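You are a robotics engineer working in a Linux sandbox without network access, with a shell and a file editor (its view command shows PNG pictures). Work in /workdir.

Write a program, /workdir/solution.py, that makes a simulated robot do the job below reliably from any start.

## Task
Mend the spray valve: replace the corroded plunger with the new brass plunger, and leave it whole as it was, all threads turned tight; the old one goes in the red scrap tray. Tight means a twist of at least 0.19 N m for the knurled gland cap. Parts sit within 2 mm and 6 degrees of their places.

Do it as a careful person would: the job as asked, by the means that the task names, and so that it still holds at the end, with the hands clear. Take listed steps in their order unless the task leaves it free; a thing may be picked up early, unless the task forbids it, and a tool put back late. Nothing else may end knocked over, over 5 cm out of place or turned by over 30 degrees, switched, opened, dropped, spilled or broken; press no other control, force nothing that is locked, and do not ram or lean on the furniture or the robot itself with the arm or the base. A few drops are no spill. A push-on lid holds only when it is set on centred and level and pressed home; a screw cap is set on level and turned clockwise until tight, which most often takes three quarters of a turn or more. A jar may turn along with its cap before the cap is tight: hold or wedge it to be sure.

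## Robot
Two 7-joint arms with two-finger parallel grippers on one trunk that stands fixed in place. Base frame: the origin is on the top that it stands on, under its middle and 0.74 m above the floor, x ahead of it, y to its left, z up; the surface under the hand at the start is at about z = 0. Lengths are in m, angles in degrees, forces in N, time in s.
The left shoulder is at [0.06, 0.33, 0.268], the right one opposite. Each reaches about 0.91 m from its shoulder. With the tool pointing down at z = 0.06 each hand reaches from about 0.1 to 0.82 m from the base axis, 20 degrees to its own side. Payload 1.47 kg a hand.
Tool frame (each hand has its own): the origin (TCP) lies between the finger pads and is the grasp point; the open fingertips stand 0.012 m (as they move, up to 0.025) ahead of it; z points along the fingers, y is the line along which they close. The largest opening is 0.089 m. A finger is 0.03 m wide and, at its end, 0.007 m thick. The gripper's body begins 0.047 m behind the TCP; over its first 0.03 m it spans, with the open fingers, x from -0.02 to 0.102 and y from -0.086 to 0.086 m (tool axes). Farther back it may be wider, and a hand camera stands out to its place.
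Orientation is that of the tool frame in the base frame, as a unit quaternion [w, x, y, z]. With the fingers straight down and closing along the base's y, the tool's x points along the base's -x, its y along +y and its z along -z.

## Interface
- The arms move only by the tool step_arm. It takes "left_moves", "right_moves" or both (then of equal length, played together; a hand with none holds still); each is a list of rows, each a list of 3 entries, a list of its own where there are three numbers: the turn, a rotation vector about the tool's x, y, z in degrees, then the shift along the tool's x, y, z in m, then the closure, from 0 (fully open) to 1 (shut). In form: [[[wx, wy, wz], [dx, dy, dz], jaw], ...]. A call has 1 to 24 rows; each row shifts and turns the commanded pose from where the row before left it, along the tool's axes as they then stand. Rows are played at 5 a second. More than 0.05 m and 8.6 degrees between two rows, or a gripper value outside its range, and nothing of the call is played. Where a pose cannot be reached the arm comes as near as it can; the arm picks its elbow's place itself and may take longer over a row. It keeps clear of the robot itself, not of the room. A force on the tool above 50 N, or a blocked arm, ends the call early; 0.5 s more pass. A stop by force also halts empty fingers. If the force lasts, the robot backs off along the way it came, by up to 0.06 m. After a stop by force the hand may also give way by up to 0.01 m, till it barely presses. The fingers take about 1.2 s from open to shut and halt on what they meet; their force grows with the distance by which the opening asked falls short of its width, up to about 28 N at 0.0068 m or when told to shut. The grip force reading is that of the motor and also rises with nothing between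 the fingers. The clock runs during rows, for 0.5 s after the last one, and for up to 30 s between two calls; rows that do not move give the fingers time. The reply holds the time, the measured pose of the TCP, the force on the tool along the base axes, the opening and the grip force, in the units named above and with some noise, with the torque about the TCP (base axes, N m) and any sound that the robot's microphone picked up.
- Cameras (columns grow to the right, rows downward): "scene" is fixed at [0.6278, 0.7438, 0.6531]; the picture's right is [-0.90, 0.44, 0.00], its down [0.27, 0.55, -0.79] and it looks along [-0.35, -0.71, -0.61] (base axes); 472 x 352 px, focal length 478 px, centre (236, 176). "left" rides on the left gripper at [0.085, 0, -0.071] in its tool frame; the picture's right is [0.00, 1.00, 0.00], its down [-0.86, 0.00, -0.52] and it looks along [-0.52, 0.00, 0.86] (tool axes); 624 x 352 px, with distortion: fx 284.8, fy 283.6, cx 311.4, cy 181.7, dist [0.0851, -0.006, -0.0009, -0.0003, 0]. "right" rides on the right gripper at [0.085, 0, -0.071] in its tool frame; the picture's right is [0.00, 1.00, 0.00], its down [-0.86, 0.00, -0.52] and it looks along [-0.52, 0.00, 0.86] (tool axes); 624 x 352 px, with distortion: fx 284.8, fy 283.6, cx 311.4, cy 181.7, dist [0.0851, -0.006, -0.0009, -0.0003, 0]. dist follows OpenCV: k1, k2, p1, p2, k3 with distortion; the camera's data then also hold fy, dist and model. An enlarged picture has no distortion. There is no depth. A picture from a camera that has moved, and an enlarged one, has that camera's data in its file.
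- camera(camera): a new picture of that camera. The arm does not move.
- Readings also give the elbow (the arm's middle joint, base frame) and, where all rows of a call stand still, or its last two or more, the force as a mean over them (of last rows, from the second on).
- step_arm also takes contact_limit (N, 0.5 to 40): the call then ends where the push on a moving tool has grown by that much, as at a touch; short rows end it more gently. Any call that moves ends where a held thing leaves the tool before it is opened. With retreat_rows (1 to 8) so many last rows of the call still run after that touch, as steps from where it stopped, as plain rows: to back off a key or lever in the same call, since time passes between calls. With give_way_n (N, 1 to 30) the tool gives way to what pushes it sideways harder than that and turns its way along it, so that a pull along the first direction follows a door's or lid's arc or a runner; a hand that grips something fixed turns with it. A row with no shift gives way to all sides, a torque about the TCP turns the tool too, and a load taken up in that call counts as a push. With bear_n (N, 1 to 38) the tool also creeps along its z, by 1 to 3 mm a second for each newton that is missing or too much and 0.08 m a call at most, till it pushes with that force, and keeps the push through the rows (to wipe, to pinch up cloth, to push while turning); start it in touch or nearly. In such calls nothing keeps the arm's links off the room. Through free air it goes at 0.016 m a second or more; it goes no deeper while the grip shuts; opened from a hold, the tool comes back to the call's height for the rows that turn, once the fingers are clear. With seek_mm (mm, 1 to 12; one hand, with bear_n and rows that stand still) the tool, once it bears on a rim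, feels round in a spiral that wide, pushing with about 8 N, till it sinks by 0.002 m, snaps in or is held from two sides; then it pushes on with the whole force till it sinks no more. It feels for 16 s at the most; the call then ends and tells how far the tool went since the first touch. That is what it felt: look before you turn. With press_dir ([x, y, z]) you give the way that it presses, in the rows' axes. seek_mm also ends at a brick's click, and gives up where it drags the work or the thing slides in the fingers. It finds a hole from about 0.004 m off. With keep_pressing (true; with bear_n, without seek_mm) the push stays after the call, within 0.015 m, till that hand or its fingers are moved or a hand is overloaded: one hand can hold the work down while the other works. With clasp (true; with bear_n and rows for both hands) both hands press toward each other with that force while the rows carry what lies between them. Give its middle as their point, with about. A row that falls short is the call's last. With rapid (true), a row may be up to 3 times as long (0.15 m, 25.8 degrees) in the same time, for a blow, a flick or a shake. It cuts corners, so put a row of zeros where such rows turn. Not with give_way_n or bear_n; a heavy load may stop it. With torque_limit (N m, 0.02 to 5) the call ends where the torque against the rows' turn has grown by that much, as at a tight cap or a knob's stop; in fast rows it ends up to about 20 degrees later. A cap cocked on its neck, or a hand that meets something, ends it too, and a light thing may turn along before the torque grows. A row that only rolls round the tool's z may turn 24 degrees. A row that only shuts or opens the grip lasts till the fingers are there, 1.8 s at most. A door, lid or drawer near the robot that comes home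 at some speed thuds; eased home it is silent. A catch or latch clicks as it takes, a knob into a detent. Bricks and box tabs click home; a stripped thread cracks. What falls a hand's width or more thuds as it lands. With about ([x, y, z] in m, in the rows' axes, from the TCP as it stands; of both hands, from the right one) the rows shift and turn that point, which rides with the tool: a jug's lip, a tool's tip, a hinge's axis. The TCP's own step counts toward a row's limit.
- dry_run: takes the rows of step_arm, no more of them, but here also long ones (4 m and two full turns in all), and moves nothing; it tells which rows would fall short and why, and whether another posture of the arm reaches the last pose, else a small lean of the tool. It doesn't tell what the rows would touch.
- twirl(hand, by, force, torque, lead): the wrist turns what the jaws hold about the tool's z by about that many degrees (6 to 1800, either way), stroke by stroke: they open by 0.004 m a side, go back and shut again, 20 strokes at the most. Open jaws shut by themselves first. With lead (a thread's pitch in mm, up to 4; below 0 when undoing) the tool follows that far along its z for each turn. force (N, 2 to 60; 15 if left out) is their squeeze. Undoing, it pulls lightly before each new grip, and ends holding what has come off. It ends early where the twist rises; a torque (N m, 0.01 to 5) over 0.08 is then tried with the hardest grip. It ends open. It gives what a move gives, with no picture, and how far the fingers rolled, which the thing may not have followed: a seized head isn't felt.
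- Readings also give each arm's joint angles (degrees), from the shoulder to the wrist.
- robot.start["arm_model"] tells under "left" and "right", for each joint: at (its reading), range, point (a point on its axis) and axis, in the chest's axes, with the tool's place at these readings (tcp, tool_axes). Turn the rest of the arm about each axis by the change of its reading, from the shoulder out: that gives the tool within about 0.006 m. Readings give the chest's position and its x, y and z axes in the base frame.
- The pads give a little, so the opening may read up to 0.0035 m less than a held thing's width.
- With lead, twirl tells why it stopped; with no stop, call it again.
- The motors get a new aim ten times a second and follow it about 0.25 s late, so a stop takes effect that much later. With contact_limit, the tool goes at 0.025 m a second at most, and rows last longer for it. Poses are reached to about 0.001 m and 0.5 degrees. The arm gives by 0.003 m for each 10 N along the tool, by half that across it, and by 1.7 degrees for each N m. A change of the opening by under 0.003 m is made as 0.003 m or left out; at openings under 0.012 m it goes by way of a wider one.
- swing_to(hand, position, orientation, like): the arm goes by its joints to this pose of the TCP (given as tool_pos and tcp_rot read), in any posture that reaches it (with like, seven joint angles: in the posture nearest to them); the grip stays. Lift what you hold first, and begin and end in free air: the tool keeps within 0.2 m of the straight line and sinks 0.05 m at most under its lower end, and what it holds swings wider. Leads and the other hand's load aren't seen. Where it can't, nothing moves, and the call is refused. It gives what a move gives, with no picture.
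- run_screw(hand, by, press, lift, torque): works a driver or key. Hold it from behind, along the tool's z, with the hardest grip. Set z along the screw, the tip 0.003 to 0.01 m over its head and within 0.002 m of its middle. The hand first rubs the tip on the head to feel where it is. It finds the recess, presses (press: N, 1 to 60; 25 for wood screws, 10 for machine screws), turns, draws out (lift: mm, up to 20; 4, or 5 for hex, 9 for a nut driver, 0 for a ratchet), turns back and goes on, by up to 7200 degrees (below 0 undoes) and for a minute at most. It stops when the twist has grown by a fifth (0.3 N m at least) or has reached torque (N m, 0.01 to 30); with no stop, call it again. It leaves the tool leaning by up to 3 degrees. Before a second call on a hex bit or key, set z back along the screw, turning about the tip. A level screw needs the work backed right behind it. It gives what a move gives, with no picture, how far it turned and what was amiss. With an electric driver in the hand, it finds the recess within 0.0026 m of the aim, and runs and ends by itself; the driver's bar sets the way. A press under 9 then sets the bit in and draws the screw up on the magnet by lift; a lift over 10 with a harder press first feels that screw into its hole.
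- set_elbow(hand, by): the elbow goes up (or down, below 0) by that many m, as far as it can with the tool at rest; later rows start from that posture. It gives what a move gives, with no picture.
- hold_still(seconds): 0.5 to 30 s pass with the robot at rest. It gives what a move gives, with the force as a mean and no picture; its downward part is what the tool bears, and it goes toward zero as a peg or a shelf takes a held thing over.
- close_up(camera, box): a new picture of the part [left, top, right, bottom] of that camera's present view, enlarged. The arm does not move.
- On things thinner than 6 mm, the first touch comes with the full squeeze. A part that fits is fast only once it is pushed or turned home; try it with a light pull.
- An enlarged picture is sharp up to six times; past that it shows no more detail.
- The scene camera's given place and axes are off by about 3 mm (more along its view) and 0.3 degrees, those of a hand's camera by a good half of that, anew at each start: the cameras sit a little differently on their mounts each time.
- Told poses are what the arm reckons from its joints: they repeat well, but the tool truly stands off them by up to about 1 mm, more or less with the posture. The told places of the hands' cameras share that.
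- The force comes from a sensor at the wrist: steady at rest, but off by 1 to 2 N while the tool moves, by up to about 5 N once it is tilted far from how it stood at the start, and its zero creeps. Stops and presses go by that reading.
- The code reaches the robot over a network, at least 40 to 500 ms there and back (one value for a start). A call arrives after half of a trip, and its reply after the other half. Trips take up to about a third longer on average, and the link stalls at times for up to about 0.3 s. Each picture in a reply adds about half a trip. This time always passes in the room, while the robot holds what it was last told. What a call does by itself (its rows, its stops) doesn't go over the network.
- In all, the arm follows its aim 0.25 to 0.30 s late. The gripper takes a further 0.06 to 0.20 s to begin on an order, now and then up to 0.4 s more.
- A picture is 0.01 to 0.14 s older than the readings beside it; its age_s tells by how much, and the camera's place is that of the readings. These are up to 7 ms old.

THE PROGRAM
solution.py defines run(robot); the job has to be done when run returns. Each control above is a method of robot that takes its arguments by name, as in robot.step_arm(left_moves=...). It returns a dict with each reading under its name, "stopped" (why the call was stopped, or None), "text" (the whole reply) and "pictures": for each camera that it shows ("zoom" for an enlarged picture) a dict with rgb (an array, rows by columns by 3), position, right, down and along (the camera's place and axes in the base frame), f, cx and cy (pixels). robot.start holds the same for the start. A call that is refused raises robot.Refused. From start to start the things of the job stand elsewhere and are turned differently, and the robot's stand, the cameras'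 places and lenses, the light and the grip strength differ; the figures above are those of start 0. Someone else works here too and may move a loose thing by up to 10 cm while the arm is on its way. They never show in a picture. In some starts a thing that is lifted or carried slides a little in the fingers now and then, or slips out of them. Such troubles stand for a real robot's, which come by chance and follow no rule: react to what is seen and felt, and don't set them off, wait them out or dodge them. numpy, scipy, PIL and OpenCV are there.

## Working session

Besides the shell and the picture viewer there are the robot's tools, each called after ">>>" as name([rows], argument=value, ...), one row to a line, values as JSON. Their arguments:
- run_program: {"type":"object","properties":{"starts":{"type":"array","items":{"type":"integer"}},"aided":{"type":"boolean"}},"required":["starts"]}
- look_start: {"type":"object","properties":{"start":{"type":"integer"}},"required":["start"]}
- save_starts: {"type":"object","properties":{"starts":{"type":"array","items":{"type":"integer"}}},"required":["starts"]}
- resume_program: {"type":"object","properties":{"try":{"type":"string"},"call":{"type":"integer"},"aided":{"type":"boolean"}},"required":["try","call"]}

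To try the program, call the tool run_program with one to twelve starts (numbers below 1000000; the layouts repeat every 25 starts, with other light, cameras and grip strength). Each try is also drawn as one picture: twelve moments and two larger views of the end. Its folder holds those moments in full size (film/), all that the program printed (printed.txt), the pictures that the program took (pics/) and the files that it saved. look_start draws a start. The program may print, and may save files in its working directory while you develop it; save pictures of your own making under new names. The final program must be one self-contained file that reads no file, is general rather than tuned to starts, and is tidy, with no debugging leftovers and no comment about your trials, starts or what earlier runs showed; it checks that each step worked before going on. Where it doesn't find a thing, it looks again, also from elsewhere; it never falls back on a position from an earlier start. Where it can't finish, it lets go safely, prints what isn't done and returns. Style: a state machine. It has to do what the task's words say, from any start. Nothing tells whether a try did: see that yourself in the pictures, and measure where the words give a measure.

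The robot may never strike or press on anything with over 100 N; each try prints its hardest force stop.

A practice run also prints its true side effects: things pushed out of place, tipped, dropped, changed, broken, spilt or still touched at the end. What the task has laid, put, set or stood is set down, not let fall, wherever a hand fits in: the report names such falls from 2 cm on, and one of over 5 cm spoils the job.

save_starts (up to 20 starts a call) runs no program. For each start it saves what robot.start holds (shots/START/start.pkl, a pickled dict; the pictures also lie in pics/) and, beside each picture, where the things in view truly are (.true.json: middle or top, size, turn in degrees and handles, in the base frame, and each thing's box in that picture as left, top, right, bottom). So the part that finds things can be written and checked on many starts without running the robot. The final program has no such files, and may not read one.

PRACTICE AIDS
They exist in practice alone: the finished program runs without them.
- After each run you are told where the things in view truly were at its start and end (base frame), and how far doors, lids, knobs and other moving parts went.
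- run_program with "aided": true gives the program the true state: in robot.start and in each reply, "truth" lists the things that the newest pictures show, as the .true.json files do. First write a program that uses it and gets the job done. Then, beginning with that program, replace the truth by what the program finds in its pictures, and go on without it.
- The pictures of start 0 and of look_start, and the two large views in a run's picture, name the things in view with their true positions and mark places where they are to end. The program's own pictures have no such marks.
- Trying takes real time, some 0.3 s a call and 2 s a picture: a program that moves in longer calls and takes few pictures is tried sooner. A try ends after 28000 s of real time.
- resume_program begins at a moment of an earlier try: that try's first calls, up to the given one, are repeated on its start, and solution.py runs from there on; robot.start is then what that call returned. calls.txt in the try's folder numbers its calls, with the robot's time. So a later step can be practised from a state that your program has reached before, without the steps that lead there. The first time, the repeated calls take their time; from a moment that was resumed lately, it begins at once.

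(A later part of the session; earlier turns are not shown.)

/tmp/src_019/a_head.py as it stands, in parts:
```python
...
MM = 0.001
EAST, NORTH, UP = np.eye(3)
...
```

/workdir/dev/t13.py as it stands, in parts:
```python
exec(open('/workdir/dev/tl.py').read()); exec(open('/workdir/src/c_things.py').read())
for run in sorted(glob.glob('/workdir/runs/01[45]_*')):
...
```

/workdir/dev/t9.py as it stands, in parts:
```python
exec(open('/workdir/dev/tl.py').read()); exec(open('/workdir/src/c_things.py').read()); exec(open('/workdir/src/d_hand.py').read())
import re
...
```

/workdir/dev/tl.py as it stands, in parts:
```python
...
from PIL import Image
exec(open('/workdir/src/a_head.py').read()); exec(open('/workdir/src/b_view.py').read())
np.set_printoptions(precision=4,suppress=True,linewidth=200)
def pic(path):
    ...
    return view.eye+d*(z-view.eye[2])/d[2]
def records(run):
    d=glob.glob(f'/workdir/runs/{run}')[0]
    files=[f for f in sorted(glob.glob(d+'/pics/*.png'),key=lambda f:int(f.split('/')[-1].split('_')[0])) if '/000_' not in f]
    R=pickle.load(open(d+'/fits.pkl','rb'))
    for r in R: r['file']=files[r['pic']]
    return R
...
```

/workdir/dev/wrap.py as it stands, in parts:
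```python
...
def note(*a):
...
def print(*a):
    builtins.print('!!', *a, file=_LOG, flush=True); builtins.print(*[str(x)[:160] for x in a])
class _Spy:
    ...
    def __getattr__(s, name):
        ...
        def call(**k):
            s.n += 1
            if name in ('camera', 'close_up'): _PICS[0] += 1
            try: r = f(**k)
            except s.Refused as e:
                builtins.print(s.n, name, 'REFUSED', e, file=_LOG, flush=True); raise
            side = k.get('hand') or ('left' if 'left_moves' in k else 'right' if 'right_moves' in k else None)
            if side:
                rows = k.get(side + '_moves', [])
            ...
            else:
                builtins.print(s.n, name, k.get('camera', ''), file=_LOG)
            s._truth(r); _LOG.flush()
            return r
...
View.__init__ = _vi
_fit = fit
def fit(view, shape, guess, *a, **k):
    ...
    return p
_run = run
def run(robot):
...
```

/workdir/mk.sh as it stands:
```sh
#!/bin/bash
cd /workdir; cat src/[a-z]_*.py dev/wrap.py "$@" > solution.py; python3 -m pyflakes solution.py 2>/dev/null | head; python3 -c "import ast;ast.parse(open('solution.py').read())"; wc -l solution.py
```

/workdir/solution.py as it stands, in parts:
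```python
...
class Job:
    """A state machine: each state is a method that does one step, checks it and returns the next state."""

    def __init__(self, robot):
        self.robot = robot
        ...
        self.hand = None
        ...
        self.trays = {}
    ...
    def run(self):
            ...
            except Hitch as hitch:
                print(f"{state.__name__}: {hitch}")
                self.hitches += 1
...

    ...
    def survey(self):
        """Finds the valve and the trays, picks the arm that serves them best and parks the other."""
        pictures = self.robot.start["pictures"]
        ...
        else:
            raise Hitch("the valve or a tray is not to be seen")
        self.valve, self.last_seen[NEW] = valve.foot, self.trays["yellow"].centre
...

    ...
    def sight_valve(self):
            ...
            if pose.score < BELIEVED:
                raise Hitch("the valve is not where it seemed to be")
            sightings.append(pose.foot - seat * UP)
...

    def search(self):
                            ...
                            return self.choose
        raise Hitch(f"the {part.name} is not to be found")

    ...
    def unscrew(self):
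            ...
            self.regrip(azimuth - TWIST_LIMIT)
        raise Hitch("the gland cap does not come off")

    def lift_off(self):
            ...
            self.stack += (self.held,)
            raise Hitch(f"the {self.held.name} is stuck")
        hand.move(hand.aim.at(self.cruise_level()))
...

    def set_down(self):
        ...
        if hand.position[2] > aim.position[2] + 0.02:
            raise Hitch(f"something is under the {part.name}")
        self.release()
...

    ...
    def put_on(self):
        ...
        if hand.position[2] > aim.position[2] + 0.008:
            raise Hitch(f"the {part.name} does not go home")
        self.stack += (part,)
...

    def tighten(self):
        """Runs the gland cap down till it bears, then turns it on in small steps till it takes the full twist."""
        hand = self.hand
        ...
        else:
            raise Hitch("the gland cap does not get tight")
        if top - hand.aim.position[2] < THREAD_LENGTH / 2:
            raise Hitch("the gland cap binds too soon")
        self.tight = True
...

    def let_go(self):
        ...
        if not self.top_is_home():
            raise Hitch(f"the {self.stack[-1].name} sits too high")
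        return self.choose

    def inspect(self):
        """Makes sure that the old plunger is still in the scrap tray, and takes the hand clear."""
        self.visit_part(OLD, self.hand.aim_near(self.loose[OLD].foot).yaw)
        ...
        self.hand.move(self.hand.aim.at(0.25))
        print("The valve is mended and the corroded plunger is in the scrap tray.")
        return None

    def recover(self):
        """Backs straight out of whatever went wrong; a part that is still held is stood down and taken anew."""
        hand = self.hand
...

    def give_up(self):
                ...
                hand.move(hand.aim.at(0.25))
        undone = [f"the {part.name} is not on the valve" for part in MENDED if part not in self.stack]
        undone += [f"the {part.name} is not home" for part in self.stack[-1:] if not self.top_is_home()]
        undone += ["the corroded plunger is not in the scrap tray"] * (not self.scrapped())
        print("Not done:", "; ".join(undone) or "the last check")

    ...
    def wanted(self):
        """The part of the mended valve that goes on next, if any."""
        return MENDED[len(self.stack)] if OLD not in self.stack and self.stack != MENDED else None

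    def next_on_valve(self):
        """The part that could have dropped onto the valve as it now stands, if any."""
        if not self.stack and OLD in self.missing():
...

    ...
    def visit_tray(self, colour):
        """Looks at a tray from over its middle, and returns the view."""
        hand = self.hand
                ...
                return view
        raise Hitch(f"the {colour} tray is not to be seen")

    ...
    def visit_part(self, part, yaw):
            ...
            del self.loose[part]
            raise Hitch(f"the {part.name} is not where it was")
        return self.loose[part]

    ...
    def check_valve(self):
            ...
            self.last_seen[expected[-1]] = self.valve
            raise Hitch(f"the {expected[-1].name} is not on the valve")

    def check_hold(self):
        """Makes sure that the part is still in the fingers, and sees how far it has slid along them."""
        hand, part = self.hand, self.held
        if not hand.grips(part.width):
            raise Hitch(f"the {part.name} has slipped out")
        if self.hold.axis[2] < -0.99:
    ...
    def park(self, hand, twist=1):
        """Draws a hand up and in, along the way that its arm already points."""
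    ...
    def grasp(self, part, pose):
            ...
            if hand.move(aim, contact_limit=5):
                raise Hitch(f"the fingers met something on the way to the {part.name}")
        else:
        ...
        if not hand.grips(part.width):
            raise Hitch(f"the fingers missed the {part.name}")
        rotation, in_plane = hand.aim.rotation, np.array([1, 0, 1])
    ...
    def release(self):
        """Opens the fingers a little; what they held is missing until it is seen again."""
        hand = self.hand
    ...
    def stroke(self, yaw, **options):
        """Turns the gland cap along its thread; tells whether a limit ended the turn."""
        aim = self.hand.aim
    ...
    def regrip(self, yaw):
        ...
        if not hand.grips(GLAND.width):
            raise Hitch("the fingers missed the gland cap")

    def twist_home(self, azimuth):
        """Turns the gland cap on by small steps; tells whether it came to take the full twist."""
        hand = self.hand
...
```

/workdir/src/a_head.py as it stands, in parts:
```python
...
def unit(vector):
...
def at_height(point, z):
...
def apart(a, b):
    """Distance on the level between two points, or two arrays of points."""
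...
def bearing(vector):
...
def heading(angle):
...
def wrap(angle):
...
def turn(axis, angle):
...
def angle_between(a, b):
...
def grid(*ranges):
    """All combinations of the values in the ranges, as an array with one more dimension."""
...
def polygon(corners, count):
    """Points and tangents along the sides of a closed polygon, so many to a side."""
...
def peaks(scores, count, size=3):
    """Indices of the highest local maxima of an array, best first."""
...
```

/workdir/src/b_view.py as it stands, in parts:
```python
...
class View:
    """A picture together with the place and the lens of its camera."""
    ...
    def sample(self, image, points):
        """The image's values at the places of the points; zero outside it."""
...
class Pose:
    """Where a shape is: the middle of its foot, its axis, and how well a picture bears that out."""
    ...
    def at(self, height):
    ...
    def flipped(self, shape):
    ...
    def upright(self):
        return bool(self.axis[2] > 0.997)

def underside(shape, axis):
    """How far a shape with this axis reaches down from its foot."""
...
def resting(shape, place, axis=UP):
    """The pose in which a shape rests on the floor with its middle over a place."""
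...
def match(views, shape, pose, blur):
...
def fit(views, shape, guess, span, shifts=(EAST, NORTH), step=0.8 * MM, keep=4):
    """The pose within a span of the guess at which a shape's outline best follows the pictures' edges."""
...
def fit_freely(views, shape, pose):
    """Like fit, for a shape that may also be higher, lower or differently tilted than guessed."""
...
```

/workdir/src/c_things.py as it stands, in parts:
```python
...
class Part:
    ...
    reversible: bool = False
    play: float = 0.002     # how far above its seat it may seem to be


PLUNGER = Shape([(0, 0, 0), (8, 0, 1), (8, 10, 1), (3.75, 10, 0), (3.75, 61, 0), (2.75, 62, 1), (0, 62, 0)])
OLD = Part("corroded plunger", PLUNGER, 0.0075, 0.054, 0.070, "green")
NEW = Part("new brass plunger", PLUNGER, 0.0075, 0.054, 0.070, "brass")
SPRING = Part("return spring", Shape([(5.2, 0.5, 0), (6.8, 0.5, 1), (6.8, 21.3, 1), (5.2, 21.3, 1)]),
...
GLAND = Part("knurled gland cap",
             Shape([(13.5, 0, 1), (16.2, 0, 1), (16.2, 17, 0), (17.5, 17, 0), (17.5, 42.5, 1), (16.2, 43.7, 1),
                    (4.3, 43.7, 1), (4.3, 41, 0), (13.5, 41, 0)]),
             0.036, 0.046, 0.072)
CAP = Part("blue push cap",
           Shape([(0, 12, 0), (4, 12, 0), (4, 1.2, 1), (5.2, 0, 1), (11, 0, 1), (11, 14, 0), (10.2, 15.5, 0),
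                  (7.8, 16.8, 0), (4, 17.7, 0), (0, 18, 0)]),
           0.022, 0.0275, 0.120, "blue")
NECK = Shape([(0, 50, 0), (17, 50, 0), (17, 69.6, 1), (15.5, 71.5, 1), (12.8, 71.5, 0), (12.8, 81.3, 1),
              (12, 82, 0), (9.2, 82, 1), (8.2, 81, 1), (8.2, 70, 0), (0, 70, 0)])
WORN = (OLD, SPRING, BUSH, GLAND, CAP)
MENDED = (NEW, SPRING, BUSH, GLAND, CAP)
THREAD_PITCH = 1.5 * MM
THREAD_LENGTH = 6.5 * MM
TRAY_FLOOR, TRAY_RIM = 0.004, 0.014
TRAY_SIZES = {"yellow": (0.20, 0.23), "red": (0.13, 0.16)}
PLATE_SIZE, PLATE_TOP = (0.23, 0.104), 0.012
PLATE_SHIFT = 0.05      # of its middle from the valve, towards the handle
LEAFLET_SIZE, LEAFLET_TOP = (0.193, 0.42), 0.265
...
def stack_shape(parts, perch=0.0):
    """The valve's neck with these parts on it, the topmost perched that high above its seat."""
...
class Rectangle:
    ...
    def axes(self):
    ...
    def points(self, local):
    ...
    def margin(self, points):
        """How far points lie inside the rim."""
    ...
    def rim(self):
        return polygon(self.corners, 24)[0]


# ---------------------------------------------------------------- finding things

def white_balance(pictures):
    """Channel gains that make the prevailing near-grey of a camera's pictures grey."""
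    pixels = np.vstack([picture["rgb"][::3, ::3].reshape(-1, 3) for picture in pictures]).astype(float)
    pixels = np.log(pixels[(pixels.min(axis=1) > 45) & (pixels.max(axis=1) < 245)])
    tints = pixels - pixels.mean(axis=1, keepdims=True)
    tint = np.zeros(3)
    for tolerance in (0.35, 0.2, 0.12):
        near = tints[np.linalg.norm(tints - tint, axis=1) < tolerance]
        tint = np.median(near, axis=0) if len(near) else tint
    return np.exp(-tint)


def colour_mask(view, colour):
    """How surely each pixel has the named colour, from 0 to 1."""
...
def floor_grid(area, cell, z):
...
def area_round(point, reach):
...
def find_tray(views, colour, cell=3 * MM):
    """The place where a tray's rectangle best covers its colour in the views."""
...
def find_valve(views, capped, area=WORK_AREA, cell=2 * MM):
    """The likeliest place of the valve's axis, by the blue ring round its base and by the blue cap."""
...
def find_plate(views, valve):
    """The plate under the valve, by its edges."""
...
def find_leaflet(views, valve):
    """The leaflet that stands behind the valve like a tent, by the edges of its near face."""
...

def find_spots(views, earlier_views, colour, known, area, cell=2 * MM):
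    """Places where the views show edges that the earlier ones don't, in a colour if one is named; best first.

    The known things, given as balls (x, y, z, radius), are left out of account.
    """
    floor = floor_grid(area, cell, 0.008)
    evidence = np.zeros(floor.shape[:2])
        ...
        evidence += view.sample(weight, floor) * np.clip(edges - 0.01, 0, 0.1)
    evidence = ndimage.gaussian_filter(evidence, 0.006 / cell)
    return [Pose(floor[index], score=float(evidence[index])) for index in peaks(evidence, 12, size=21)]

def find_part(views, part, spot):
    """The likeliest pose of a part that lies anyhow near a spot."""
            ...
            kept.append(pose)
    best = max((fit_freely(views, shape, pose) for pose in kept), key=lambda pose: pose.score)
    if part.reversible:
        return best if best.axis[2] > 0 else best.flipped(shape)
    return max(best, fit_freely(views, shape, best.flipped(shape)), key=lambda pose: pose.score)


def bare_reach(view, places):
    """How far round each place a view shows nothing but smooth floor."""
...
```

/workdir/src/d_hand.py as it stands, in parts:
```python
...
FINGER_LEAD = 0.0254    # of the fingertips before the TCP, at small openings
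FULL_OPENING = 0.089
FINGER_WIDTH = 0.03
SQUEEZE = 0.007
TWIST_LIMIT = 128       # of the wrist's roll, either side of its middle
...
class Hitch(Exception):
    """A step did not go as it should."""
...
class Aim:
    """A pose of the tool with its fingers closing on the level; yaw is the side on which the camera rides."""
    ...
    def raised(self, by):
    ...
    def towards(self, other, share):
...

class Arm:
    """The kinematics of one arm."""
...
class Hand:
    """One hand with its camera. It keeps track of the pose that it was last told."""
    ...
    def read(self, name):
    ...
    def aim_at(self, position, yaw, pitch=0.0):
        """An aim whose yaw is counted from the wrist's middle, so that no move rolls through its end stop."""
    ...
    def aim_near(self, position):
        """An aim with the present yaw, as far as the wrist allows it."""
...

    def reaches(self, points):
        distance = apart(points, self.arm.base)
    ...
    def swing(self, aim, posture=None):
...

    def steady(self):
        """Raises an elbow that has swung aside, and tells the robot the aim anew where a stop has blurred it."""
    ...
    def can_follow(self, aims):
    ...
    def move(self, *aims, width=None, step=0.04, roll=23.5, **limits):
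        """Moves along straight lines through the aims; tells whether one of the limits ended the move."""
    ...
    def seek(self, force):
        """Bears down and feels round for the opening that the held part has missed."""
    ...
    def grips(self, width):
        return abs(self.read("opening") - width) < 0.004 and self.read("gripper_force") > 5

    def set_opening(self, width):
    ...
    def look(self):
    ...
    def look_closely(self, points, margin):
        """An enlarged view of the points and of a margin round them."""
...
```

```bash
cd /workdir && cat > src/e_job.py <<'EOF'
# ---------------------------------------------------------------- the job

HIGH, LOW = 0.15, 0.09  # the hand or its load passes over the valve at the first, over loose parts at the second
OVER_VALVE = 0.185      # heights of the TCP for a look
OVER_TRAY = 0.105
SPARE_OPENING = 0.014
PITCHES = (-30, 72)     # at which the hand can come down to the table
SCOOP = -25             # pitch at which a lying part is taken; a quarter turn from there stands it up
TIGHT = 0.28            # N m, well over what is asked
SURE, LIKELY = 0.42, 0.28       # scores of a fit
MOST_STEPS, MOST_HITCHES = 300, 25


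def laying_pitch(part, axis):
    """The pitch at which to put down a part with this axis in the tool's frame, and its tilt by then.

    It is stood upright if the wrist allows that, else laid on its side; scrap may lie as it comes.
    """
    upright = round(np.degrees(np.arctan2(axis[0], -axis[2])), 2)
    ways = [(upright - tilt, tilt) for tilt in (0, 90, -90, 180, -180) if PITCHES[0] <= upright - tilt <= PITCHES[1]]
    return min(ways, key=lambda way: abs(way[0] if part is OLD else way[1]))


class Job:
    """A state machine: each state is a method that does one step, checks it and returns the next state."""

    def __init__(self, robot):
        self.robot = robot
        self.hands = [Hand(robot, side) for side in ("left", "right")]
        self.scene_gains = white_balance([robot.start["pictures"]["scene"]])
        self.hand = None
        self.valve, self.sighted = None, False
        self.trays, self.plate, self.leaflet = {}, None, None
        self.lookouts, self.first_views = [], []    # aims that overlook the bench, and what they showed at first
        self.stack, self.perch = WORN, 0.0          # the parts on the valve, and how far the topmost is off its seat
        self.tight = False
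        self.loose = {}                             # poses of the parts that are neither on the valve nor held
        self.last_seen, self.searched = {}, []      # where parts last were, and the spots searched in vain
        self.held = self.hold = None                # the part in the fingers, and its pose in the tool's frame
        self.hitches = 0
        self.chance = np.random.default_rng(0)

    def run(self):
        state = self.survey
        for _ in range(MOST_STEPS):
            try:
                state = state()
            except Hitch as hitch:
                print(f"{state.__name__}: {hitch}")
                state, self.hitches = self.recover, self.hitches + 1
            if not state:
                return
            if self.hitches > MOST_HITCHES:
                break
        self.give_up()

    # ------------------------------------------------------------ states

    def survey(self):
        """Finds the valve and the trays, picks the arm that serves them best and parks the other."""
        pictures = self.robot.start["pictures"]
        views = [View(pictures["scene"], self.scene_gains)]
        views += [View(pictures[hand.side], hand.gains) for hand in self.hands]
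        for twist in (None, 1, 0, -1):
            for hand in self.hands if twist is not None else ():
                with suppress(Hitch):
                    hand.park(twist)
                views += [hand.look(), View(self.robot.camera(camera="scene")["pictures"]["scene"], self.scene_gains)]
            valve = find_valve(views, capped=True)
            self.trays = {colour: find_tray(views, colour) for colour in TRAY_SIZES}
            if valve.score > 0.9 and all(tray.score > 0.5 for tray in self.trays.values()):
                break
        else:
            raise Hitch("the valve or a tray is not to be seen")
        self.valve, self.last_seen[NEW] = valve.foot, self.trays["yellow"].centre
        places = np.array([self.valve] + [tray.centre for tray in self.trays.values()])
        busy, idle = sorted(self.hands, key=lambda hand: apart(places, hand.arm.base).max())
        idle.park()
        busy.swing(busy.aim_near(at_height(self.valve, 0.27)))
        self.hand = busy
        return self.choose

    def choose(self):
        if not self.sighted:
            return self.sight_valve
        if self.held:
            return self.put_on if self.held is self.wanted() and self.holds_true() else self.set_down
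        if self.missing():
            return self.search
        if OLD in self.stack or not self.top_is_home():
            return self.unscrew if self.stack[-1] is GLAND else self.take_off
        return self.pick_up if self.wanted() or not self.scrapped() else self.inspect

    def sight_valve(self):
        """Finds the valve from high above, then its exact axis from three sides."""
        hand = self.hand
        self.travel(hand.aim_near(at_height(self.valve, 0.27)))
        self.valve = find_valve([hand.look()], CAP in self.stack, area_round(self.valve, 0.15), MM).foot
        aims = hand.circle(at_height(self.valve, OVER_VALVE))
        if self.lookouts:
            self.valve = self.read_valve(self.views_from(aims, self.look_at_valve)).foot
        else:
            self.calibrate(aims)
        self.sighted = True
        return self.choose

    def search(self):
        """Looks over the bench for a part whose place is not known, and goes near whatever is new there."""
        part = self.missing()[0]
        if part is self.next_on_valve():
            self.visit_valve(self.hand.aim_near(self.valve).yaw, part)
            if part in self.stack:
                return self.choose
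        views = self.look_over_bench()
        spots = find_spots(views, self.first_views, part.colour, self.known_balls(), self.last_seen[part])
        spots.insert(1, self.last_seen[part])
        spots = [spot for spot in spots if all(apart(spot, other) > 0.015 for other in self.searched)]
        self.searched = self.searched + spots[:4] if len(spots) > 4 else []
        best = Pose(self.valve)
        for spot in spots[:4]:
            if best.score < SURE:
                best = max(best, self.study(part, spot), key=lambda pose: pose.score)
        if best.score < LIKELY:
            raise Hitch(f"the {part.name} is not to be found")
        self.loose[part], self.searched, self.first_views = best, [], self.first_views or views
        return self.choose

    def take_off(self):
        part = self.stack[-1]
        self.grasp_on_valve(part, self.hand.aim_near(self.valve).yaw)
        return self.lift_off

    def unscrew(self):
        hand = self.hand
        azimuth = hand.azimuth(self.valve)
        self.grasp_on_valve(GLAND, azimuth - TWIST_LIMIT)
        self.tight = False
        for _ in range(10):
            self.stroke(azimuth + TWIST_LIMIT)
            if hand.aim.position[2] > GLAND.seat + GLAND.grip + 0.8 * THREAD_LENGTH:
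                level = hand.aim
                if not hand.move(level.raised(0.005), step=0.002, contact_limit=5):
                    self.hold = Pose(GLAND.grip * UP, -UP, 1.0)
                    return self.lift_off
                hand.move(level)
            self.regrip(azimuth - TWIST_LIMIT)
        raise Hitch("the gland cap does not come off")

    def lift_off(self):
        hand = self.hand
        self.stack, self.perch = self.stack[:-1], 0.0
        if hand.move(hand.aim.raised(0.008), contact_limit=25):
            self.stack += (self.held,)
            raise Hitch(f"the {self.held.name} is stuck")
        hand.move(hand.aim.at(self.level_at(self.valve)))
        self.check_hold()
        self.check_valve()
        return self.choose

    def set_down(self):
        """Stands the held part on a bare spot of its tray, or lays it there if it cannot be stood up."""
        hand, part = self.hand, self.held
        colour = "red" if part is OLD else "yellow"
        view = self.visit_tray(colour)
        self.check_hold()
        aim = self.free_place(view, self.trays[colour], part)
        self.travel(aim.raised(0.025))
        if not hand.move(aim.raised(0.004), contact_limit=4):
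            hand.move(aim.raised(-0.008), step=0.0015, contact_limit=2.5)
        if hand.position[2] > aim.position[2] + 0.018:
            raise Hitch(f"something is under the {part.name}")
        self.loose[part] = Pose(aim.position + aim.rotation @ self.hold.foot, aim.rotation @ self.hold.axis)
        self.release()
        self.visit_part(part, hand.aim)
        return self.choose

    def pick_up(self):
        hand = self.hand
        part = self.wanted() if self.scrapped() else OLD
        self.visit_part(part, self.grip_on(part))
        self.grasp(part, self.loose[part], self.grip_on(part))
        del self.loose[part]
        hand.move(hand.aim.raised(0.02))
        self.check_hold()
        return self.choose

    def put_on(self):
        hand, part = self.hand, self.held
        yaw = hand.azimuth(self.valve) + TWIST_LIMIT if part is GLAND else hand.aim_near(self.valve).yaw
        self.travel(self.holding_aim(at_height(self.valve, HIGH), yaw))
        self.check_valve()
        self.check_hold()
        if part is not self.wanted() or not self.holds_true():
            return self.choose
        seat = part.seat + THREAD_LENGTH * (part is GLAND)
        aim = self.holding_aim(at_height(self.valve, seat), yaw)
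        entry = NECK.height if part is NEW else NEW.seat + PLUNGER.height
        hand.move(aim.raised(entry - seat + 0.01))
        hand.move(aim.raised(0.003), step=0.004, contact_limit=4)
        if hand.position[2] > aim.position[2] + 0.006:
            hand.seek(force=5)
        else:
            hand.move(aim.raised(-0.006), step=0.0015, contact_limit=12 if part is CAP else 3)
        note("seated", part.name, (hand.position - aim.position) * 1000)
        if hand.position[2] > aim.position[2] + 0.008:
            raise Hitch(f"the {part.name} does not go home")
        self.stack += (part,)
        return self.tighten if part is GLAND else self.let_go

    def tighten(self):
        """Runs the gland cap down till it bears, then turns it on in small steps till it takes the full twist."""
        hand = self.hand
        azimuth, top = hand.azimuth(self.valve), hand.aim.position[2]
        for stroke in range(10):
            if self.stroke(azimuth - TWIST_LIMIT, roll=23.5 if stroke < 5 else 12, torque_limit=0.1):
                if self.twist_home(azimuth):
                    break
            self.regrip(azimuth + TWIST_LIMIT)
        else:
            raise Hitch("the gland cap does not get tight")
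        if top - hand.aim.position[2] < THREAD_LENGTH / 2:
            raise Hitch("the gland cap binds too soon")
        self.tight = True
        return self.let_go

    def let_go(self):
        hand = self.hand
        self.release()
        hand.move(hand.aim.at(OVER_VALVE))
        self.check_valve()
        if not self.top_is_home():
            raise Hitch(f"the {self.stack[-1].name} sits too high")
        return self.choose

    def inspect(self):
        """Makes sure that the old plunger is still in the scrap tray, and takes the hand clear."""
        self.visit_part(OLD, self.grip_on(OLD))
        if not self.scrapped():
            return self.choose
        self.hand.move(self.hand.aim.at(0.25))
        print("The valve is mended and the corroded plunger is in the scrap tray.")
        return None

    def recover(self):
        """Backs straight out of whatever went wrong; a part that is still held is stood down and taken anew."""
        hand = self.hand
        if not hand:
            return self.survey
        if self.held and hand.grips(self.held.width) and self.held not in self.stack:
            self.hold.score = 0.0
        elif self.held or hand.read("gripper_force") > 5:
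            self.release()
        clear = hand.aim.at(max(hand.aim.position[2], self.level_at(hand.position)))
        if hand.can_follow([clear]):
            hand.move(clear)
        else:
            hand.swing(hand.aim_near(at_height(self.valve, 0.35)))
        hand.steady()
        return self.choose

    def give_up(self):
        hand = self.hand
        if self.held and self.held not in self.stack:
            with suppress(Hitch):
                self.set_down()
        with suppress(Hitch):
            if self.held and self.held not in self.stack:
                hand.move(hand.aim.at(0), contact_limit=4)
        with suppress(Hitch):
            if hand:
                self.release()
                hand.move(hand.aim.at(0.25))
        undone = [f"the {part.name} is not on the valve" for part in MENDED if part not in self.stack]
        undone += [f"the {part.name} is not home" for part in self.stack[-1:] if not self.top_is_home()]
        undone += ["the corroded plunger is not in the scrap tray"] * (not self.scrapped())
        print("Not done:", "; ".join(undone) or "the last check")

    # ------------------------------------------------------------ what is where

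    def wanted(self):
        """The part of the mended valve that goes on next, if any."""
        return MENDED[len(self.stack)] if OLD not in self.stack and self.stack != MENDED else None

    def next_on_valve(self):
        """The part that could have dropped onto the valve as it now stands, if any."""
        if not self.stack and OLD in self.missing():
            return OLD
        return (MENDED + (None,))[len(self.stack)]

    def missing(self):
        return [part for part in WORN + (NEW,) if part not in (*self.stack, *self.loose, self.held)]

    def scrapped(self):
        return OLD in self.loose and self.trays["red"].margin(self.loose[OLD].along(PLUNGER)).min() > 0.008

    def top_is_home(self):
        return not self.stack or self.perch < self.stack[-1].play and (self.stack[-1] is not GLAND or self.tight)

    def holds_true(self):
        """Whether the held part sits in the fingers as it has to for going on the valve."""
        off = np.linalg.norm(self.hold.foot - self.held.grip * UP)
        return self.hold.score > 0 and self.hold.axis[2] < -0.999 and off < 0.005

    def floor_under(self, point):
        tops = [surface.centre[2] for surface in (*self.trays.values(), self.plate) if surface.margin(point) > 0]
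        return at_height(point, max(tops, default=0.0))

    def known_balls(self):
        """Balls (x, y, z, radius) that cover the valve and the loose parts."""
        balls = [(*self.valve[:2], z, 0.022) for z in np.arange(0.03, 0.135, 0.01)] + [(*self.valve[:2], 0.02, 0.036)]
        return balls + [(*point, part.shape.radius + 0.006)
                        for part, pose in self.loose.items() for point in pose.along(part.shape)]

    def obstacles(self, but=None):
        """What stands on the table, as posts (x, y, radius, top)."""
        posts = [(*self.valve[:2], 0.02, 0.14), (*self.valve[:2], 0.05, 0.035)]
        posts += [(*point[:2], 0.002, TRAY_RIM) for tray in self.trays.values() for point in tray.rim()]
        posts += [(*point[:2], part.shape.radius, point[2] + part.shape.radius)
                  for part, pose in self.loose.items() if part is not but for point in pose.along(part.shape)]
        return np.array(posts + (head_posts(self.plate) + leaflet_posts(self.leaflet) if self.plate else []))

    # ------------------------------------------------------------ looks

    def views_from(self, aims, look):
        views = []
        for aim in aims:
            self.travel(aim, width=None if self.held else FULL_OPENING)
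            views.append(look())
        return views

    def calibrate(self, aims):
        """Sights the valve's cap from several sides, which tells both its axis and how the camera truly sits."""
        hand, guess = self.hand, Pose(at_height(self.valve, CAP.seat))
        sightings, offsets = [], []
        for view in self.views_from(aims, lambda: hand.look_closely(guess.along(CAP.shape), 0.03)):
            pose = fit([view], CAP.shape, guess, 0.009)
            pose = fit([view], CAP.shape, pose, 0.003, shifts=(EAST, NORTH, unit(view.eye - pose.foot)))
            if pose.score < LIKELY:
                raise Hitch("the valve is not where it seemed to be")
            sightings.append(pose.foot - CAP.seat * UP)
            offsets.append(np.hstack([np.eye(3)[:, :2], -view.axes.T]))
        solution = np.linalg.lstsq(np.vstack(offsets), np.concatenate(sightings), rcond=None)[0]
        note("sight", solution, (np.vstack(offsets) @ solution - np.concatenate(sightings)) * 1000)
        self.valve, hand.mount = at_height(solution, 0), hand.mount + solution[2:]

    def look_over_bench(self):
        """Views of the whole bench, always from the same aims; they also tell where the larger things stand."""
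        hand = self.hand
        if not self.lookouts:
            aims = hand.circle(at_height(self.valve, 0.34))
            tray = self.trays["yellow"].centre
            yaw = hand.azimuth(tray) + aims[-1].yaw - hand.azimuth(self.valve)
            self.lookouts = aims + [Aim(at_height(tray + 0.04 * heading(yaw), 0.24), yaw)]
        views = self.views_from(self.lookouts, hand.look)
        self.plate, self.leaflet = find_plate(views, self.valve), find_leaflet(views, self.valve)
        note("bench", self.plate.yaw, self.leaflet.centre, self.leaflet.yaw, self.leaflet.score)
        for colour in self.trays:
            self.track_tray(colour, views)
        return views

    def track_tray(self, colour, views):
        """Corrects the place of a tray, if the views show it well, and carries its parts along."""
        old, new = self.trays[colour], find_tray(views, colour)
        note("tray", colour, new.centre, new.yaw, new.score)
        if new.score > 0.5 and apart(new.centre, old.centre) < 0.2:
            self.trays[colour] = new
            for pose in self.loose.values():
                if old.margin(pose.foot) > 0 and apart(new.centre, old.centre) > 0.03:
                    pose.foot = pose.foot + new.centre - old.centre

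    def visit_tray(self, colour):
        """Looks at a tray from over its middle, and returns the view."""
        hand = self.hand
        for level in (0, 0.3, 0.2):
            before = self.trays[colour]
            self.travel(hand.aim_near(at_height(before.centre, max(level, self.level_at(before.centre)))))
            view = hand.look()
            self.track_tray(colour, [view])
            if self.trays[colour] is not before and apart(self.trays[colour].centre, before.centre) < 0.02:
                return view
        raise Hitch(f"the {colour} tray is not to be seen")

    def study(self, part, spot):
        """The pose of a part that may lie anyhow near a spot, as seen from three sides."""
        hand, spot = self.hand, at_height(spot, 0.01)
        aims = [aim for aim in hand.circle(at_height(spot, self.level_at(spot))) if hand.can_follow(self.route(aim))]
        if len(aims) < 2:
            return Pose(spot)
        views = self.views_from(aims, lambda: hand.look_closely(spot[None], 0.035 + 0.7 * part.shape.height))
        pose = find_part(views, part, spot)
        middle = pose.at(part.shape.height / 2)
        note("study", part.name, middle, "tilt", round(angle_between(pose.axis, UP)), round(bearing(pose.axis)), pose.score)
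        others = [self.valve] + [other.at(thing.shape.height / 2) for thing, other in self.loose.items()]
        if apart(np.array(others), middle).min() < 0.008:
            return Pose(spot)
        return Pose(self.floor_under(middle), UP, pose.score) if pose.upright else pose

    def visit_part(self, part, aim):
        """Measures the pose of a loose part anew; one look from over the aim will do if it stands upright."""
        guess = self.loose.pop(part)
        spot = self.last_seen[part] = guess.at(part.shape.height / 2)
        pose = Pose(self.floor_under(spot))
        if guess.upright and not aim.pitch:
            self.travel(aim.at(OVER_TRAY), width=part.width + SPARE_OPENING)
            view = self.hand.look_closely(pose.along(part.shape), part.shape.radius + 0.02)
            pose = fit([view], part.shape, pose, 0.012)
            note("measure", part.name, (pose.foot - guess.foot) * 1000, pose.score)
        if pose.score < SURE:
            pose = self.study(part, spot)
        if pose.score < LIKELY:
            raise Hitch(f"the {part.name} is not where it was")
        self.loose[part] = pose

    def visit_valve(self, yaw, part):
        self.travel(Aim(at_height(self.valve, OVER_VALVE), yaw), width=part.width + SPARE_OPENING)
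        self.check_valve()

    def look_at_valve(self):
        return self.hand.look_closely(self.valve + np.outer([0.06, 0.145], UP), 0.025)

    def read_valve(self, views):
        """Reads which parts are on the valve and how high the topmost sits, and returns the valve's pose."""
        expected, fallen = self.stack, self.next_on_valve()
        stacks = [expected, expected[:-1]] + [expected + (fallen,)] * (fallen in self.missing())
        readings = [(stack, perch * MM) for stack in stacks for perch in np.arange(0, 21.1, 1.5)]
        pose = Pose(self.valve)
        for blur in (0.6 * MM, 0.3 * MM):
            stack, perch = max(readings, key=lambda reading: match(views, stack_shape(*reading), pose, blur))
            pose = fit(views, stack_shape(stack, perch), pose, 0.003, keep=2)
        note("valve", len(stack), perch, (pose.foot - self.valve) * 1000, pose.score)
        if pose.score < LIKELY or self.sighted and apart(pose.foot, self.valve) > 0.002:
            self.sighted = False
            raise Hitch("the valve does not look as it should")
        self.stack, self.perch = stack, perch
        if len(stack) < len(expected):
            self.last_seen[expected[-1]] = self.valve
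            raise Hitch(f"the {expected[-1].name} is not on the valve")
        return pose

    def check_valve(self):
        self.read_valve([self.look_at_valve()])

    def check_hold(self):
        """Makes sure that the part is still in the fingers, and sees how far it has slid along them."""
        hand, part = self.hand, self.held
        if not hand.grips(part.width):
            raise Hitch(f"the {part.name} has slipped out")
        if self.hold.axis[2] < -0.99:
            position, rotation = hand.position, hand.rotation
            guess = Pose(position + rotation @ self.hold.foot, rotation @ self.hold.axis)
            view = hand.look_closely(guess.along(part.shape), part.shape.radius + 0.014)
            pose = fit([view], part.shape, guess, (0.012, 0.001), shifts=rotation.T[[2, 1]])
            slide = (pose.foot - guess.foot) @ rotation[:, 2]
            note("hold", part.name, slide * 1000, self.hold.foot * 1000, pose.score)
            if slide > 0.002 and pose.score > LIKELY:
                self.hold.foot = self.hold.foot + slide * UP

    # ------------------------------------------------------------ plans

    def best_aim(self, aims, merits, part):
        """The aim that does best by its merit and by the room round the hand, of those that the arm can get to."""
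        hand = self.hand
        robot = [(0, 0, 0.08, 1)] + [(*other.arm.base[:2], 0.07, 1) for other in self.hands]
        room = hand_clearance(aims, part.width + SPARE_OPENING, np.vstack([self.obstacles(but=part), robot]))
        twists, turns = np.abs([(aim.yaw - hand.azimuth(aim.position), aim.yaw - hand.aim.yaw) for aim in aims]).T
        ratings = merits + np.minimum(room, 0.02) + 4 * np.minimum(room - 0.003, 0)
        ratings -= 2e-5 * turns + 3e-4 * np.maximum(twists - TWIST_LIMIT, 0)
        ratings += 0.0005 * self.hitches * self.chance.random(len(aims))
        ranked = [index for index in np.argsort(-ratings) if room[index] > -0.003]
        for rank in np.unique(np.geomspace(1, len(ranked), 40).astype(int)) if ranked else ():
            aim = aims[ranked[rank - 1]]
            if hand.can_follow(self.route(aim)):
                note("aim", aim.position, round(aim.yaw), aim.pitch, "rank", rank, "room", room[ranked[rank - 1]], "merit", merits[ranked[rank - 1]])
                return aim
        raise Hitch(f"there is no way for the hand to take or leave the {part.name}")

    def grip_on(self, part):
        """The aim at which to take a loose part: along its axis if it stands, else so as to right it."""
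        hand, pose = self.hand, self.loose[part]
        yaws = bearing(pose.axis) + np.arange(0, 360, 10 if abs(pose.axis[2]) > 0.98 else 180)
        aims = [hand.aim_at(pose.at(part.grip), yaw) for yaw in yaws if pose.upright]
        merits = [0.11] * len(aims)
        for way in self.ways_up(part):
            point = way.along(part.shape)[3]
            level = max(point[2], way.at(part.shape.height / 2)[2])
            floor = max(self.floor_under(point)[2], level - 0.02)
            for yaw, pitch in itertools.product(yaws, (SCOOP, 0, -SCOOP)):
                tilt = laying_pitch(part, way.axis @ Aim(point, yaw, pitch).rotation)[1]
                for lift, shift in itertools.product((0.0005, 0.004, 0.008, 0.012), (0, -0.008, 0.008)):
                    tcp = at_height(point + shift * heading(yaw), floor + lift) + tcp_over_tips(yaw, pitch)
                    depth = level - floor - lift
                    aims.append(hand.aim_at(tcp, yaw, pitch))
                    merits.append(0.03 * (2 - abs(tilt) / 90) + min(depth, 0.012) + 10 * min(depth - 0.002, 0)
                                  - 0.3 * abs(shift))
        return self.best_aim(aims, np.array(merits), part)

    def ways_up(self, part):
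        """The pose of a loose part, and the same reversed if the part is alike at both ends."""
        pose = self.loose[part]
        return [pose, pose.flipped(part.shape)] if part.reversible else [pose]

    def free_place(self, view, tray, part):
        """The aim at which to let go of the held part on a bare spot of a tray."""
        pitch, tilt = laying_pitch(part, self.hold.axis)
        rotation = Aim(tray.centre, 0, pitch).rotation
        ahead, _, height = resting(part.shape, np.zeros(3), rotation @ self.hold.axis).foot - rotation @ self.hold.foot
        extent = np.hypot(part.shape.radius, part.shape.height / 2 * (abs(tilt) == 90))
        places = tray.points(grid(*[np.arange(-0.096, 0.1, 0.012)] * 2).reshape(-1, 2))
        places = places[tray.margin(places) > extent + 0.022]
        others = [pose.foot for pose in self.loose.values() if tray.margin(pose.foot) > 0]
        spread = np.min([apart(places, other) for other in others], axis=0) if others else tray.margin(places)
        merits = 2 * np.minimum(bare_reach(view, places) - extent, 0.02) + 0.1 * spread - ~self.hand.reaches(places)
        twists = np.linspace(-TWIST_LIMIT, TWIST_LIMIT, 17)
        aims = [Aim(place + ahead * heading(yaw) + height * UP, yaw, pitch)
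                for place in places for yaw in self.hand.azimuth(place) + twists]
        return self.best_aim(aims, np.repeat(merits, len(twists)), part)

    def level_at(self, point):
        """The height of the TCP at which the hand and its load pass over all that is near a point, at any yaw."""
        posts = self.obstacles()
        below = np.linalg.norm(self.hold.foot) if self.held else FINGER_LEAD
        over = np.interp(apart(posts, point) - posts[:, 2], (0.07, 0.11, 0.14, 0.16), (below + 0.01, 0, -0.04, -0.2))
        return max(LOW + below, (posts[:, 3] + over).max())

    def route(self, aim):
        """The way to an aim: up, over what lies between with the fingers pointing down, and down."""
        start = self.hand.aim
        distance = apart(aim.position, start.position)
        if distance < 0.02 and max(abs(aim.yaw - start.yaw), abs(aim.pitch - start.pitch)) < 5:
            return [start.at(max(start.position[2], aim.position[2])), aim]
        stops = [Aim(start.position, start.yaw).towards(Aim(aim.position, aim.yaw), share)
                 for share in np.linspace(0, 1, 2 + int(distance / 0.035))]
        stops = [stop.at(max(stop.position[2], self.level_at(stop.position))) for stop in stops]
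        return [start.at(stops[0].position[2]), *stops, aim.at(stops[-1].position[2]), aim]

    def holding_aim(self, foot, yaw):
        """The aim at which the foot of a part that is held true is at a place."""
        return Aim(foot - Aim(foot, yaw).rotation @ self.hold.foot, yaw)

    # ------------------------------------------------------------ movements

    def travel(self, aim, width=None):
        route = self.route(aim)
        if len(route) > 2:
            self.hand.move(route.pop(0))
            self.hand.steady()
        self.hand.move(*route, width=width)

    def grasp_on_valve(self, part, yaw):
        self.visit_valve(yaw, part)
        pose = Pose(at_height(self.valve, part.seat + self.perch))
        self.grasp(part, pose, Aim(pose.at(part.grip), yaw))

    def grasp(self, part, pose, aim):
        hand = self.hand
        top = pose.along(part.shape)[:, 2].max() + part.shape.radius
        self.travel(aim.at(min(top + 0.034, max(hand.aim.position[2], top + 0.03))), width=part.width + SPARE_OPENING)
        if hand.move(aim, contact_limit=4):
            if hand.position[2] > aim.position[2] + 0.003:
                raise Hitch(f"the fingers met something on the way to the {part.name}")
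            hand.move(hand.aim.raised(0.001))
        hand.set_opening(part.width - SQUEEZE)
        note("grip", part.name, hand.read("opening"), hand.read("gripper_force"))
        if not hand.grips(part.width):
            raise Hitch(f"the fingers missed the {part.name}")
        in_plane = aim.rotation * [1, 0, 1]
        holds = [Pose((way.foot - hand.position) @ in_plane, unit(way.axis @ in_plane), 1.0)
                 for way in ([pose, pose.flipped(part.shape)] if part.reversible else [pose])]
        self.held, self.hold = part, min(holds, key=lambda hold: abs(laying_pitch(part, hold.axis)[1]))

    def release(self):
        """Opens the fingers a little; what they held is missing until it is seen again."""
        hand = self.hand
        if self.held:
            self.last_seen[self.held] = hand.position
        width = self.held.width if self.held else hand.read("opening")
        self.held = self.hold = None
        hand.set_opening(min(width + SPARE_OPENING, FULL_OPENING))

    def stroke(self, yaw, **options):
        """Turns the gland cap along its thread; tells whether a limit ended the turn."""
        aim = self.hand.aim
        return self.hand.move(Aim(aim.position + (yaw - aim.yaw) / 360 * THREAD_PITCH * UP, yaw), **options)

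    def regrip(self, yaw):
        hand = self.hand
        hand.move(hand.aim, Aim(hand.aim.position, yaw), width=GLAND.width + 0.008)
        hand.set_opening(GLAND.width - SQUEEZE)
        if not hand.grips(GLAND.width):
            raise Hitch("the fingers missed the gland cap")

    def twist_home(self, azimuth):
        """Turns the gland cap on by small steps; tells whether it came to take the full twist."""
        hand = self.hand
        if hand.aim.yaw - azimuth < 50 - TWIST_LIMIT:
            self.regrip(azimuth - 40)
        for _ in range(15):
            self.stroke(hand.aim.yaw - 4)
            if abs(hand.read("torque")[2]) > TIGHT:
                return True
        return False


def run(robot):
    Job(robot).run()
EOF
python3 - <<'EOF'
def sub(path, old, new):
    s=open(path).read(); assert s.count(old)==1, (path, old, s.count(old))
    open(path,'w').write(s.replace(old,new))
C,D,E='src/c_things.py','src/d_hand.py','src/e_job.py'
sub(E,'for way in self.ways_up(part):','for way in part.ways_up(pose):')
sub(E,'''    def ways_up(self, part):
        """The pose of a loose part, and the same reversed if the part is alike at both ends."""
        pose = self.loose[part]
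        return [pose, pose.flipped(part.shape)] if part.reversible else [pose]

''','')
sub(E,'''unit(way.axis @ in_plane), 1.0)
                 for way in ([pose, pose.flipped(part.shape)] if part.reversible else [pose])]''','''unit(way.axis @ in_plane), 1.0)
                 for way in part.ways_up(pose)]''')
sub(E,'''        self.travel(aim.at(min(top + 0.034, max(hand.aim.position[2], top + 0.03))), width=part.width + SPARE_OPENING)''','''        self.travel(aim.at(top + 0.032), width=part.width + SPARE_OPENING)''')
sub(C,'''how far above its seat it may seem to be
''','''how far above its seat it may seem to be

    def ways_up(self, pose):
        """A pose of the part, and the same reversed if its two ends are alike."""
        return [pose, pose.flipped(self.shape)] if self.reversible else [pose]
''')
sub(C,'''        return polygon(self.corners, 24)[0]

''','''        return polygon(self.corners, 24)[0]


def head_posts(plate):
    """The spray head's plate, handle and spout as posts (x, y, radius, top)."""
    posts = [(*point[:2], 0.001, PLATE_TOP) for point in plate.rim()]
    for along in np.arange(-0.11, 0.14, 0.01):
        radius, top = (0.02, 0.08) if along > -PLATE_SHIFT else (0.006, 0.065)
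        posts.append((*plate.points(np.array([along, 0]))[:2], radius, top))
    return posts


def leaflet_posts(leaflet):
    shares = grid(np.linspace(-1, 1, 11), np.linspace(-1, 1, 15)).reshape(-1, 2)
    tops = LEAFLET_TOP * np.minimum(1.2 - np.abs(shares[:, 0]), 1)
    return [(*point[:2], 0.01, top) for point, top in zip(leaflet.points(shares * leaflet.size / 2), tops)]

''')
sub(C,'''def find_spots(views, earlier_views, colour, known, area, cell=2 * MM):
    """Places where the views show edges that the earlier ones don't, in a colour if one is named; best first.

    The known things, given as balls (x, y, z, radius), are left out of account.
    """
    floor = floor_grid(area, cell, 0.008)''','''def find_spots(views, earlier_views, colour, known, near, cell=2 * MM):
    """Places near a point where the views show edges that the earlier ones don't; the likeliest first.

    Only edges in the colour count, if one is named, and none within the known balls (x, y, z, radius).
    """
    floor = floor_grid(area_round(near, 0.45), cell, 0.008)''')
sub(C,'''    evidence = ndimage.gaussian_filter(evidence, 0.006 / cell)
    return [Pose(floor[index], score=float(evidence[index])) for index in peaks(evidence, 12, size=21)]''','''    evidence = ndimage.gaussian_filter(evidence, 0.006 / cell) / (1 + apart(floor, near) / 0.2)
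    note("spots", [(*floor[i][:2].round(3).tolist(), round(float(evidence[i]), 3)) for i in peaks(evidence, 5, size=21)])
    return [floor[index] for index in peaks(evidence, 11, size=21)]''')
sub(C,'''    best = max((fit_freely(views, shape, pose) for pose in kept), key=lambda pose: pose.score)
''','''    best = max((fit_freely(views, shape, pose) for pose in kept), key=lambda pose: pose.score)
    tints = [view.sample(colour_mask(view, part.colour), best.along(shape)) for view in views if part.colour]
    note("tint", np.mean(tints) if tints else "")
    if tints and np.mean(tints) < 0.25:
        return Pose(spot)
''')
sub(D,'''class Arm:''','''def tcp_over_tips(yaw, pitch):
    """The way to the TCP from the point under the middle of the fingertips that is level with their lowest corner."""
    cos, sin = heading(pitch)[:2]
    return -FINGER_LEAD * sin * heading(yaw) + (FINGER_LEAD * cos + FINGER_WIDTH / 2 * abs(sin)) * UP


def hand_clearance(aims, opening, posts):
    """The room between the hand and some posts (x, y, radius, top), for each of the aims."""
    places, yaws, pitches = (np.array(values) for values in zip(*((aim.position, aim.yaw, aim.pitch) for aim in aims)))
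    cos, sin = heading(pitches).T[:2, :, None]
    room = np.ones(len(aims))
    for xs, zs, side in (((-0.015, 0.015), (FINGER_LEAD, 0.007), opening / 2 + 0.008),
                         ((-0.015, 0.015), (0.007, -0.013), opening / 2 + 0.017),
                         ((-0.020, 0.020), (-0.013, -0.047), opening / 2 + 0.045),
                         ((-0.020, 0.102), (-0.047, -0.077), 0.086),
                         ((-0.045, 0.110), (-0.077, -0.200), 0.086),
                         ((-0.090, 0.090), (-0.200, -0.380), 0.090)):
        x, z = grid(xs, zs).reshape(-1, 2).T
        ahead, low = x * cos + z * sin, places[:, 2:] + (x * sin - z * cos).min(axis=1, keepdims=True)
        tall = posts[posts[:, 3] > low.min()]
        along, across = (heading(yaws + angle)[:, :2] @ tall[:, :2].T
                         - (heading(yaws + angle) * places).sum(axis=1, keepdims=True) for angle in (0, 90))
        beyond = np.maximum(along - ahead.max(axis=1, keepdims=True), ahead.min(axis=1, keepdims=True) - along)
        gap = np.hypot(np.maximum(beyond, 0), np.maximum(np.abs(across) - side, 0)) - tall[:, 2]
        room = np.minimum(room, np.where(tall[:, 3] > low, gap, 1).min(axis=1))
    return room


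class Arm:''')
sub(D,'''    def reaches(self, points):''','''    def circle(self, position):
        """Three aims that put the camera on different sides of a position, the nearest first."""
        azimuth = self.azimuth(position)
        return [Aim(position, azimuth + twist * (1 if self.aim.yaw > azimuth else -1)) for twist in (115, 0, -115)]

    def reaches(self, points):''')
sub(D,'''    def steady(self):''','''    def park(self, twist=1):
        """Draws the hand up and in, along the way that its arm already points."""
        azimuth = self.azimuth(self.aim.position)
        twist *= np.clip(self.aim.yaw - azimuth, -TWIST_LIMIT, TWIST_LIMIT)
        self.swing(Aim(self.arm.base + 0.27 * heading(azimuth) + 0.61 * UP, azimuth + twist))

    def steady(self):''')
sub('src/b_view.py','self.axis[2] > 0.997','self.axis[2] > 0.995')
EOF
```

```text
(no output)
```

```bash
cd /workdir && python3 - <<'EOF'
def sub(path, old, new):
    s=open(path).read(); assert s.count(old)==1, (path, old, s.count(old))
    open(path,'w').write(s.replace(old,new))
E,W='src/e_job.py','dev/wrap.py'
sub(E,'''        top = pose.along(part.shape)[:, 2].max() + part.shape.radius
        self.travel(aim.at(top + 0.032), width''','''        top = pose.foot[2] + underside(part.shape, -pose.axis)
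        self.travel(aim.at(top + 0.035), width''')
sub(E,'hand.circle(at_height(self.valve, OVER_VALVE))','hand.circle(at_height(self.valve, max(OVER_VALVE, self.level_at(self.valve))))')
s=open(W).read()
a,b=s.index('_fit = fit'),s.index('_run = run')
s=s[:a]+'''def _record(name):
    f = globals()[name]
    def g(views, *a, **k):
        import sys, pickle
        t0 = _time.process_time(); p = f(views, *a, **k)
        fr = sys._getframe(1); job = fr.f_locals.get('self'); part = fr.f_locals.get('part')
        if name != 'fit': builtins.print('  # cpu', name, round(_time.process_time() - t0, 1), file=_LOG)
        if isinstance(job, Job):
            desc = lambda vs: [dict(pic=v.dev[0], gains=v.dev[1], eye=v.eye) for v in vs]
            _REC.append(dict(name=name, fn=fr.f_code.co_name, views=desc(views), part=part and part.name, stack=[q.name for q in job.stack], held=job.held and job.held.name,
                args=(desc(a[0]),) + a[1:] if name == 'find_spots' else a[1] if name == 'find_part' else None,
                found=(p.foot, p.axis, p.score) if isinstance(p, Pose) else p if name == 'find_spots' else None, valve=job.valve, truth=dict(job.robot.last)))
            pickle.dump(_REC, open('fits.pkl', 'wb'))
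        return p
    globals()[name] = g
for _n in ('fit', 'find_part', 'find_spots', 'find_leaflet'): _record(_n)
'''+s[b:]
s=s.replace("builtins.print(s.n, name, k.get('camera', ''), file=_LOG)","builtins.print(s.n, name, k.get('camera', '') if name != 'dry_run' else r['text'][:150], file=_LOG)")
s=s.replace("builtins.print(*[str(x)[:160] for x in a])","builtins.print(*[str(x)[:160] for x in a]) if 'mended' in a[0] or 'Not done' in a[0] else None")
open(W,'w').write(s)
s=open('dev/tl.py').read()
a,b=s.index('def records'),s.index('CAM=')
s=s[:a]+'''def note(*a): pass
def records(run):
    d=glob.glob(f'/workdir/runs/{run}')[0]
    files=[f for f in sorted(glob.glob(d+'/pics/*.png'),key=lambda f:int(f.split('/')[-1].split('_')[0])) if '/000_' not in f]
    R=pickle.load(open(d+'/fits.pkl','rb'))
    for r in R: r['files']=files; r['run']=d.split('/')[-1]
    return R
def load(r,desc=None):
    out=[]
    for q in (r['views'] if desc is None else desc):
        v=View(pic(r['files'][q['pic']]),q['gains']); v.eye=q['eye']; out.append(v)
    return out
'''+s[b:]
open('dev/tl.py','w').write(s)
EOF
./mk.sh dev/inject.py
```

```text
1507 solution.py
```

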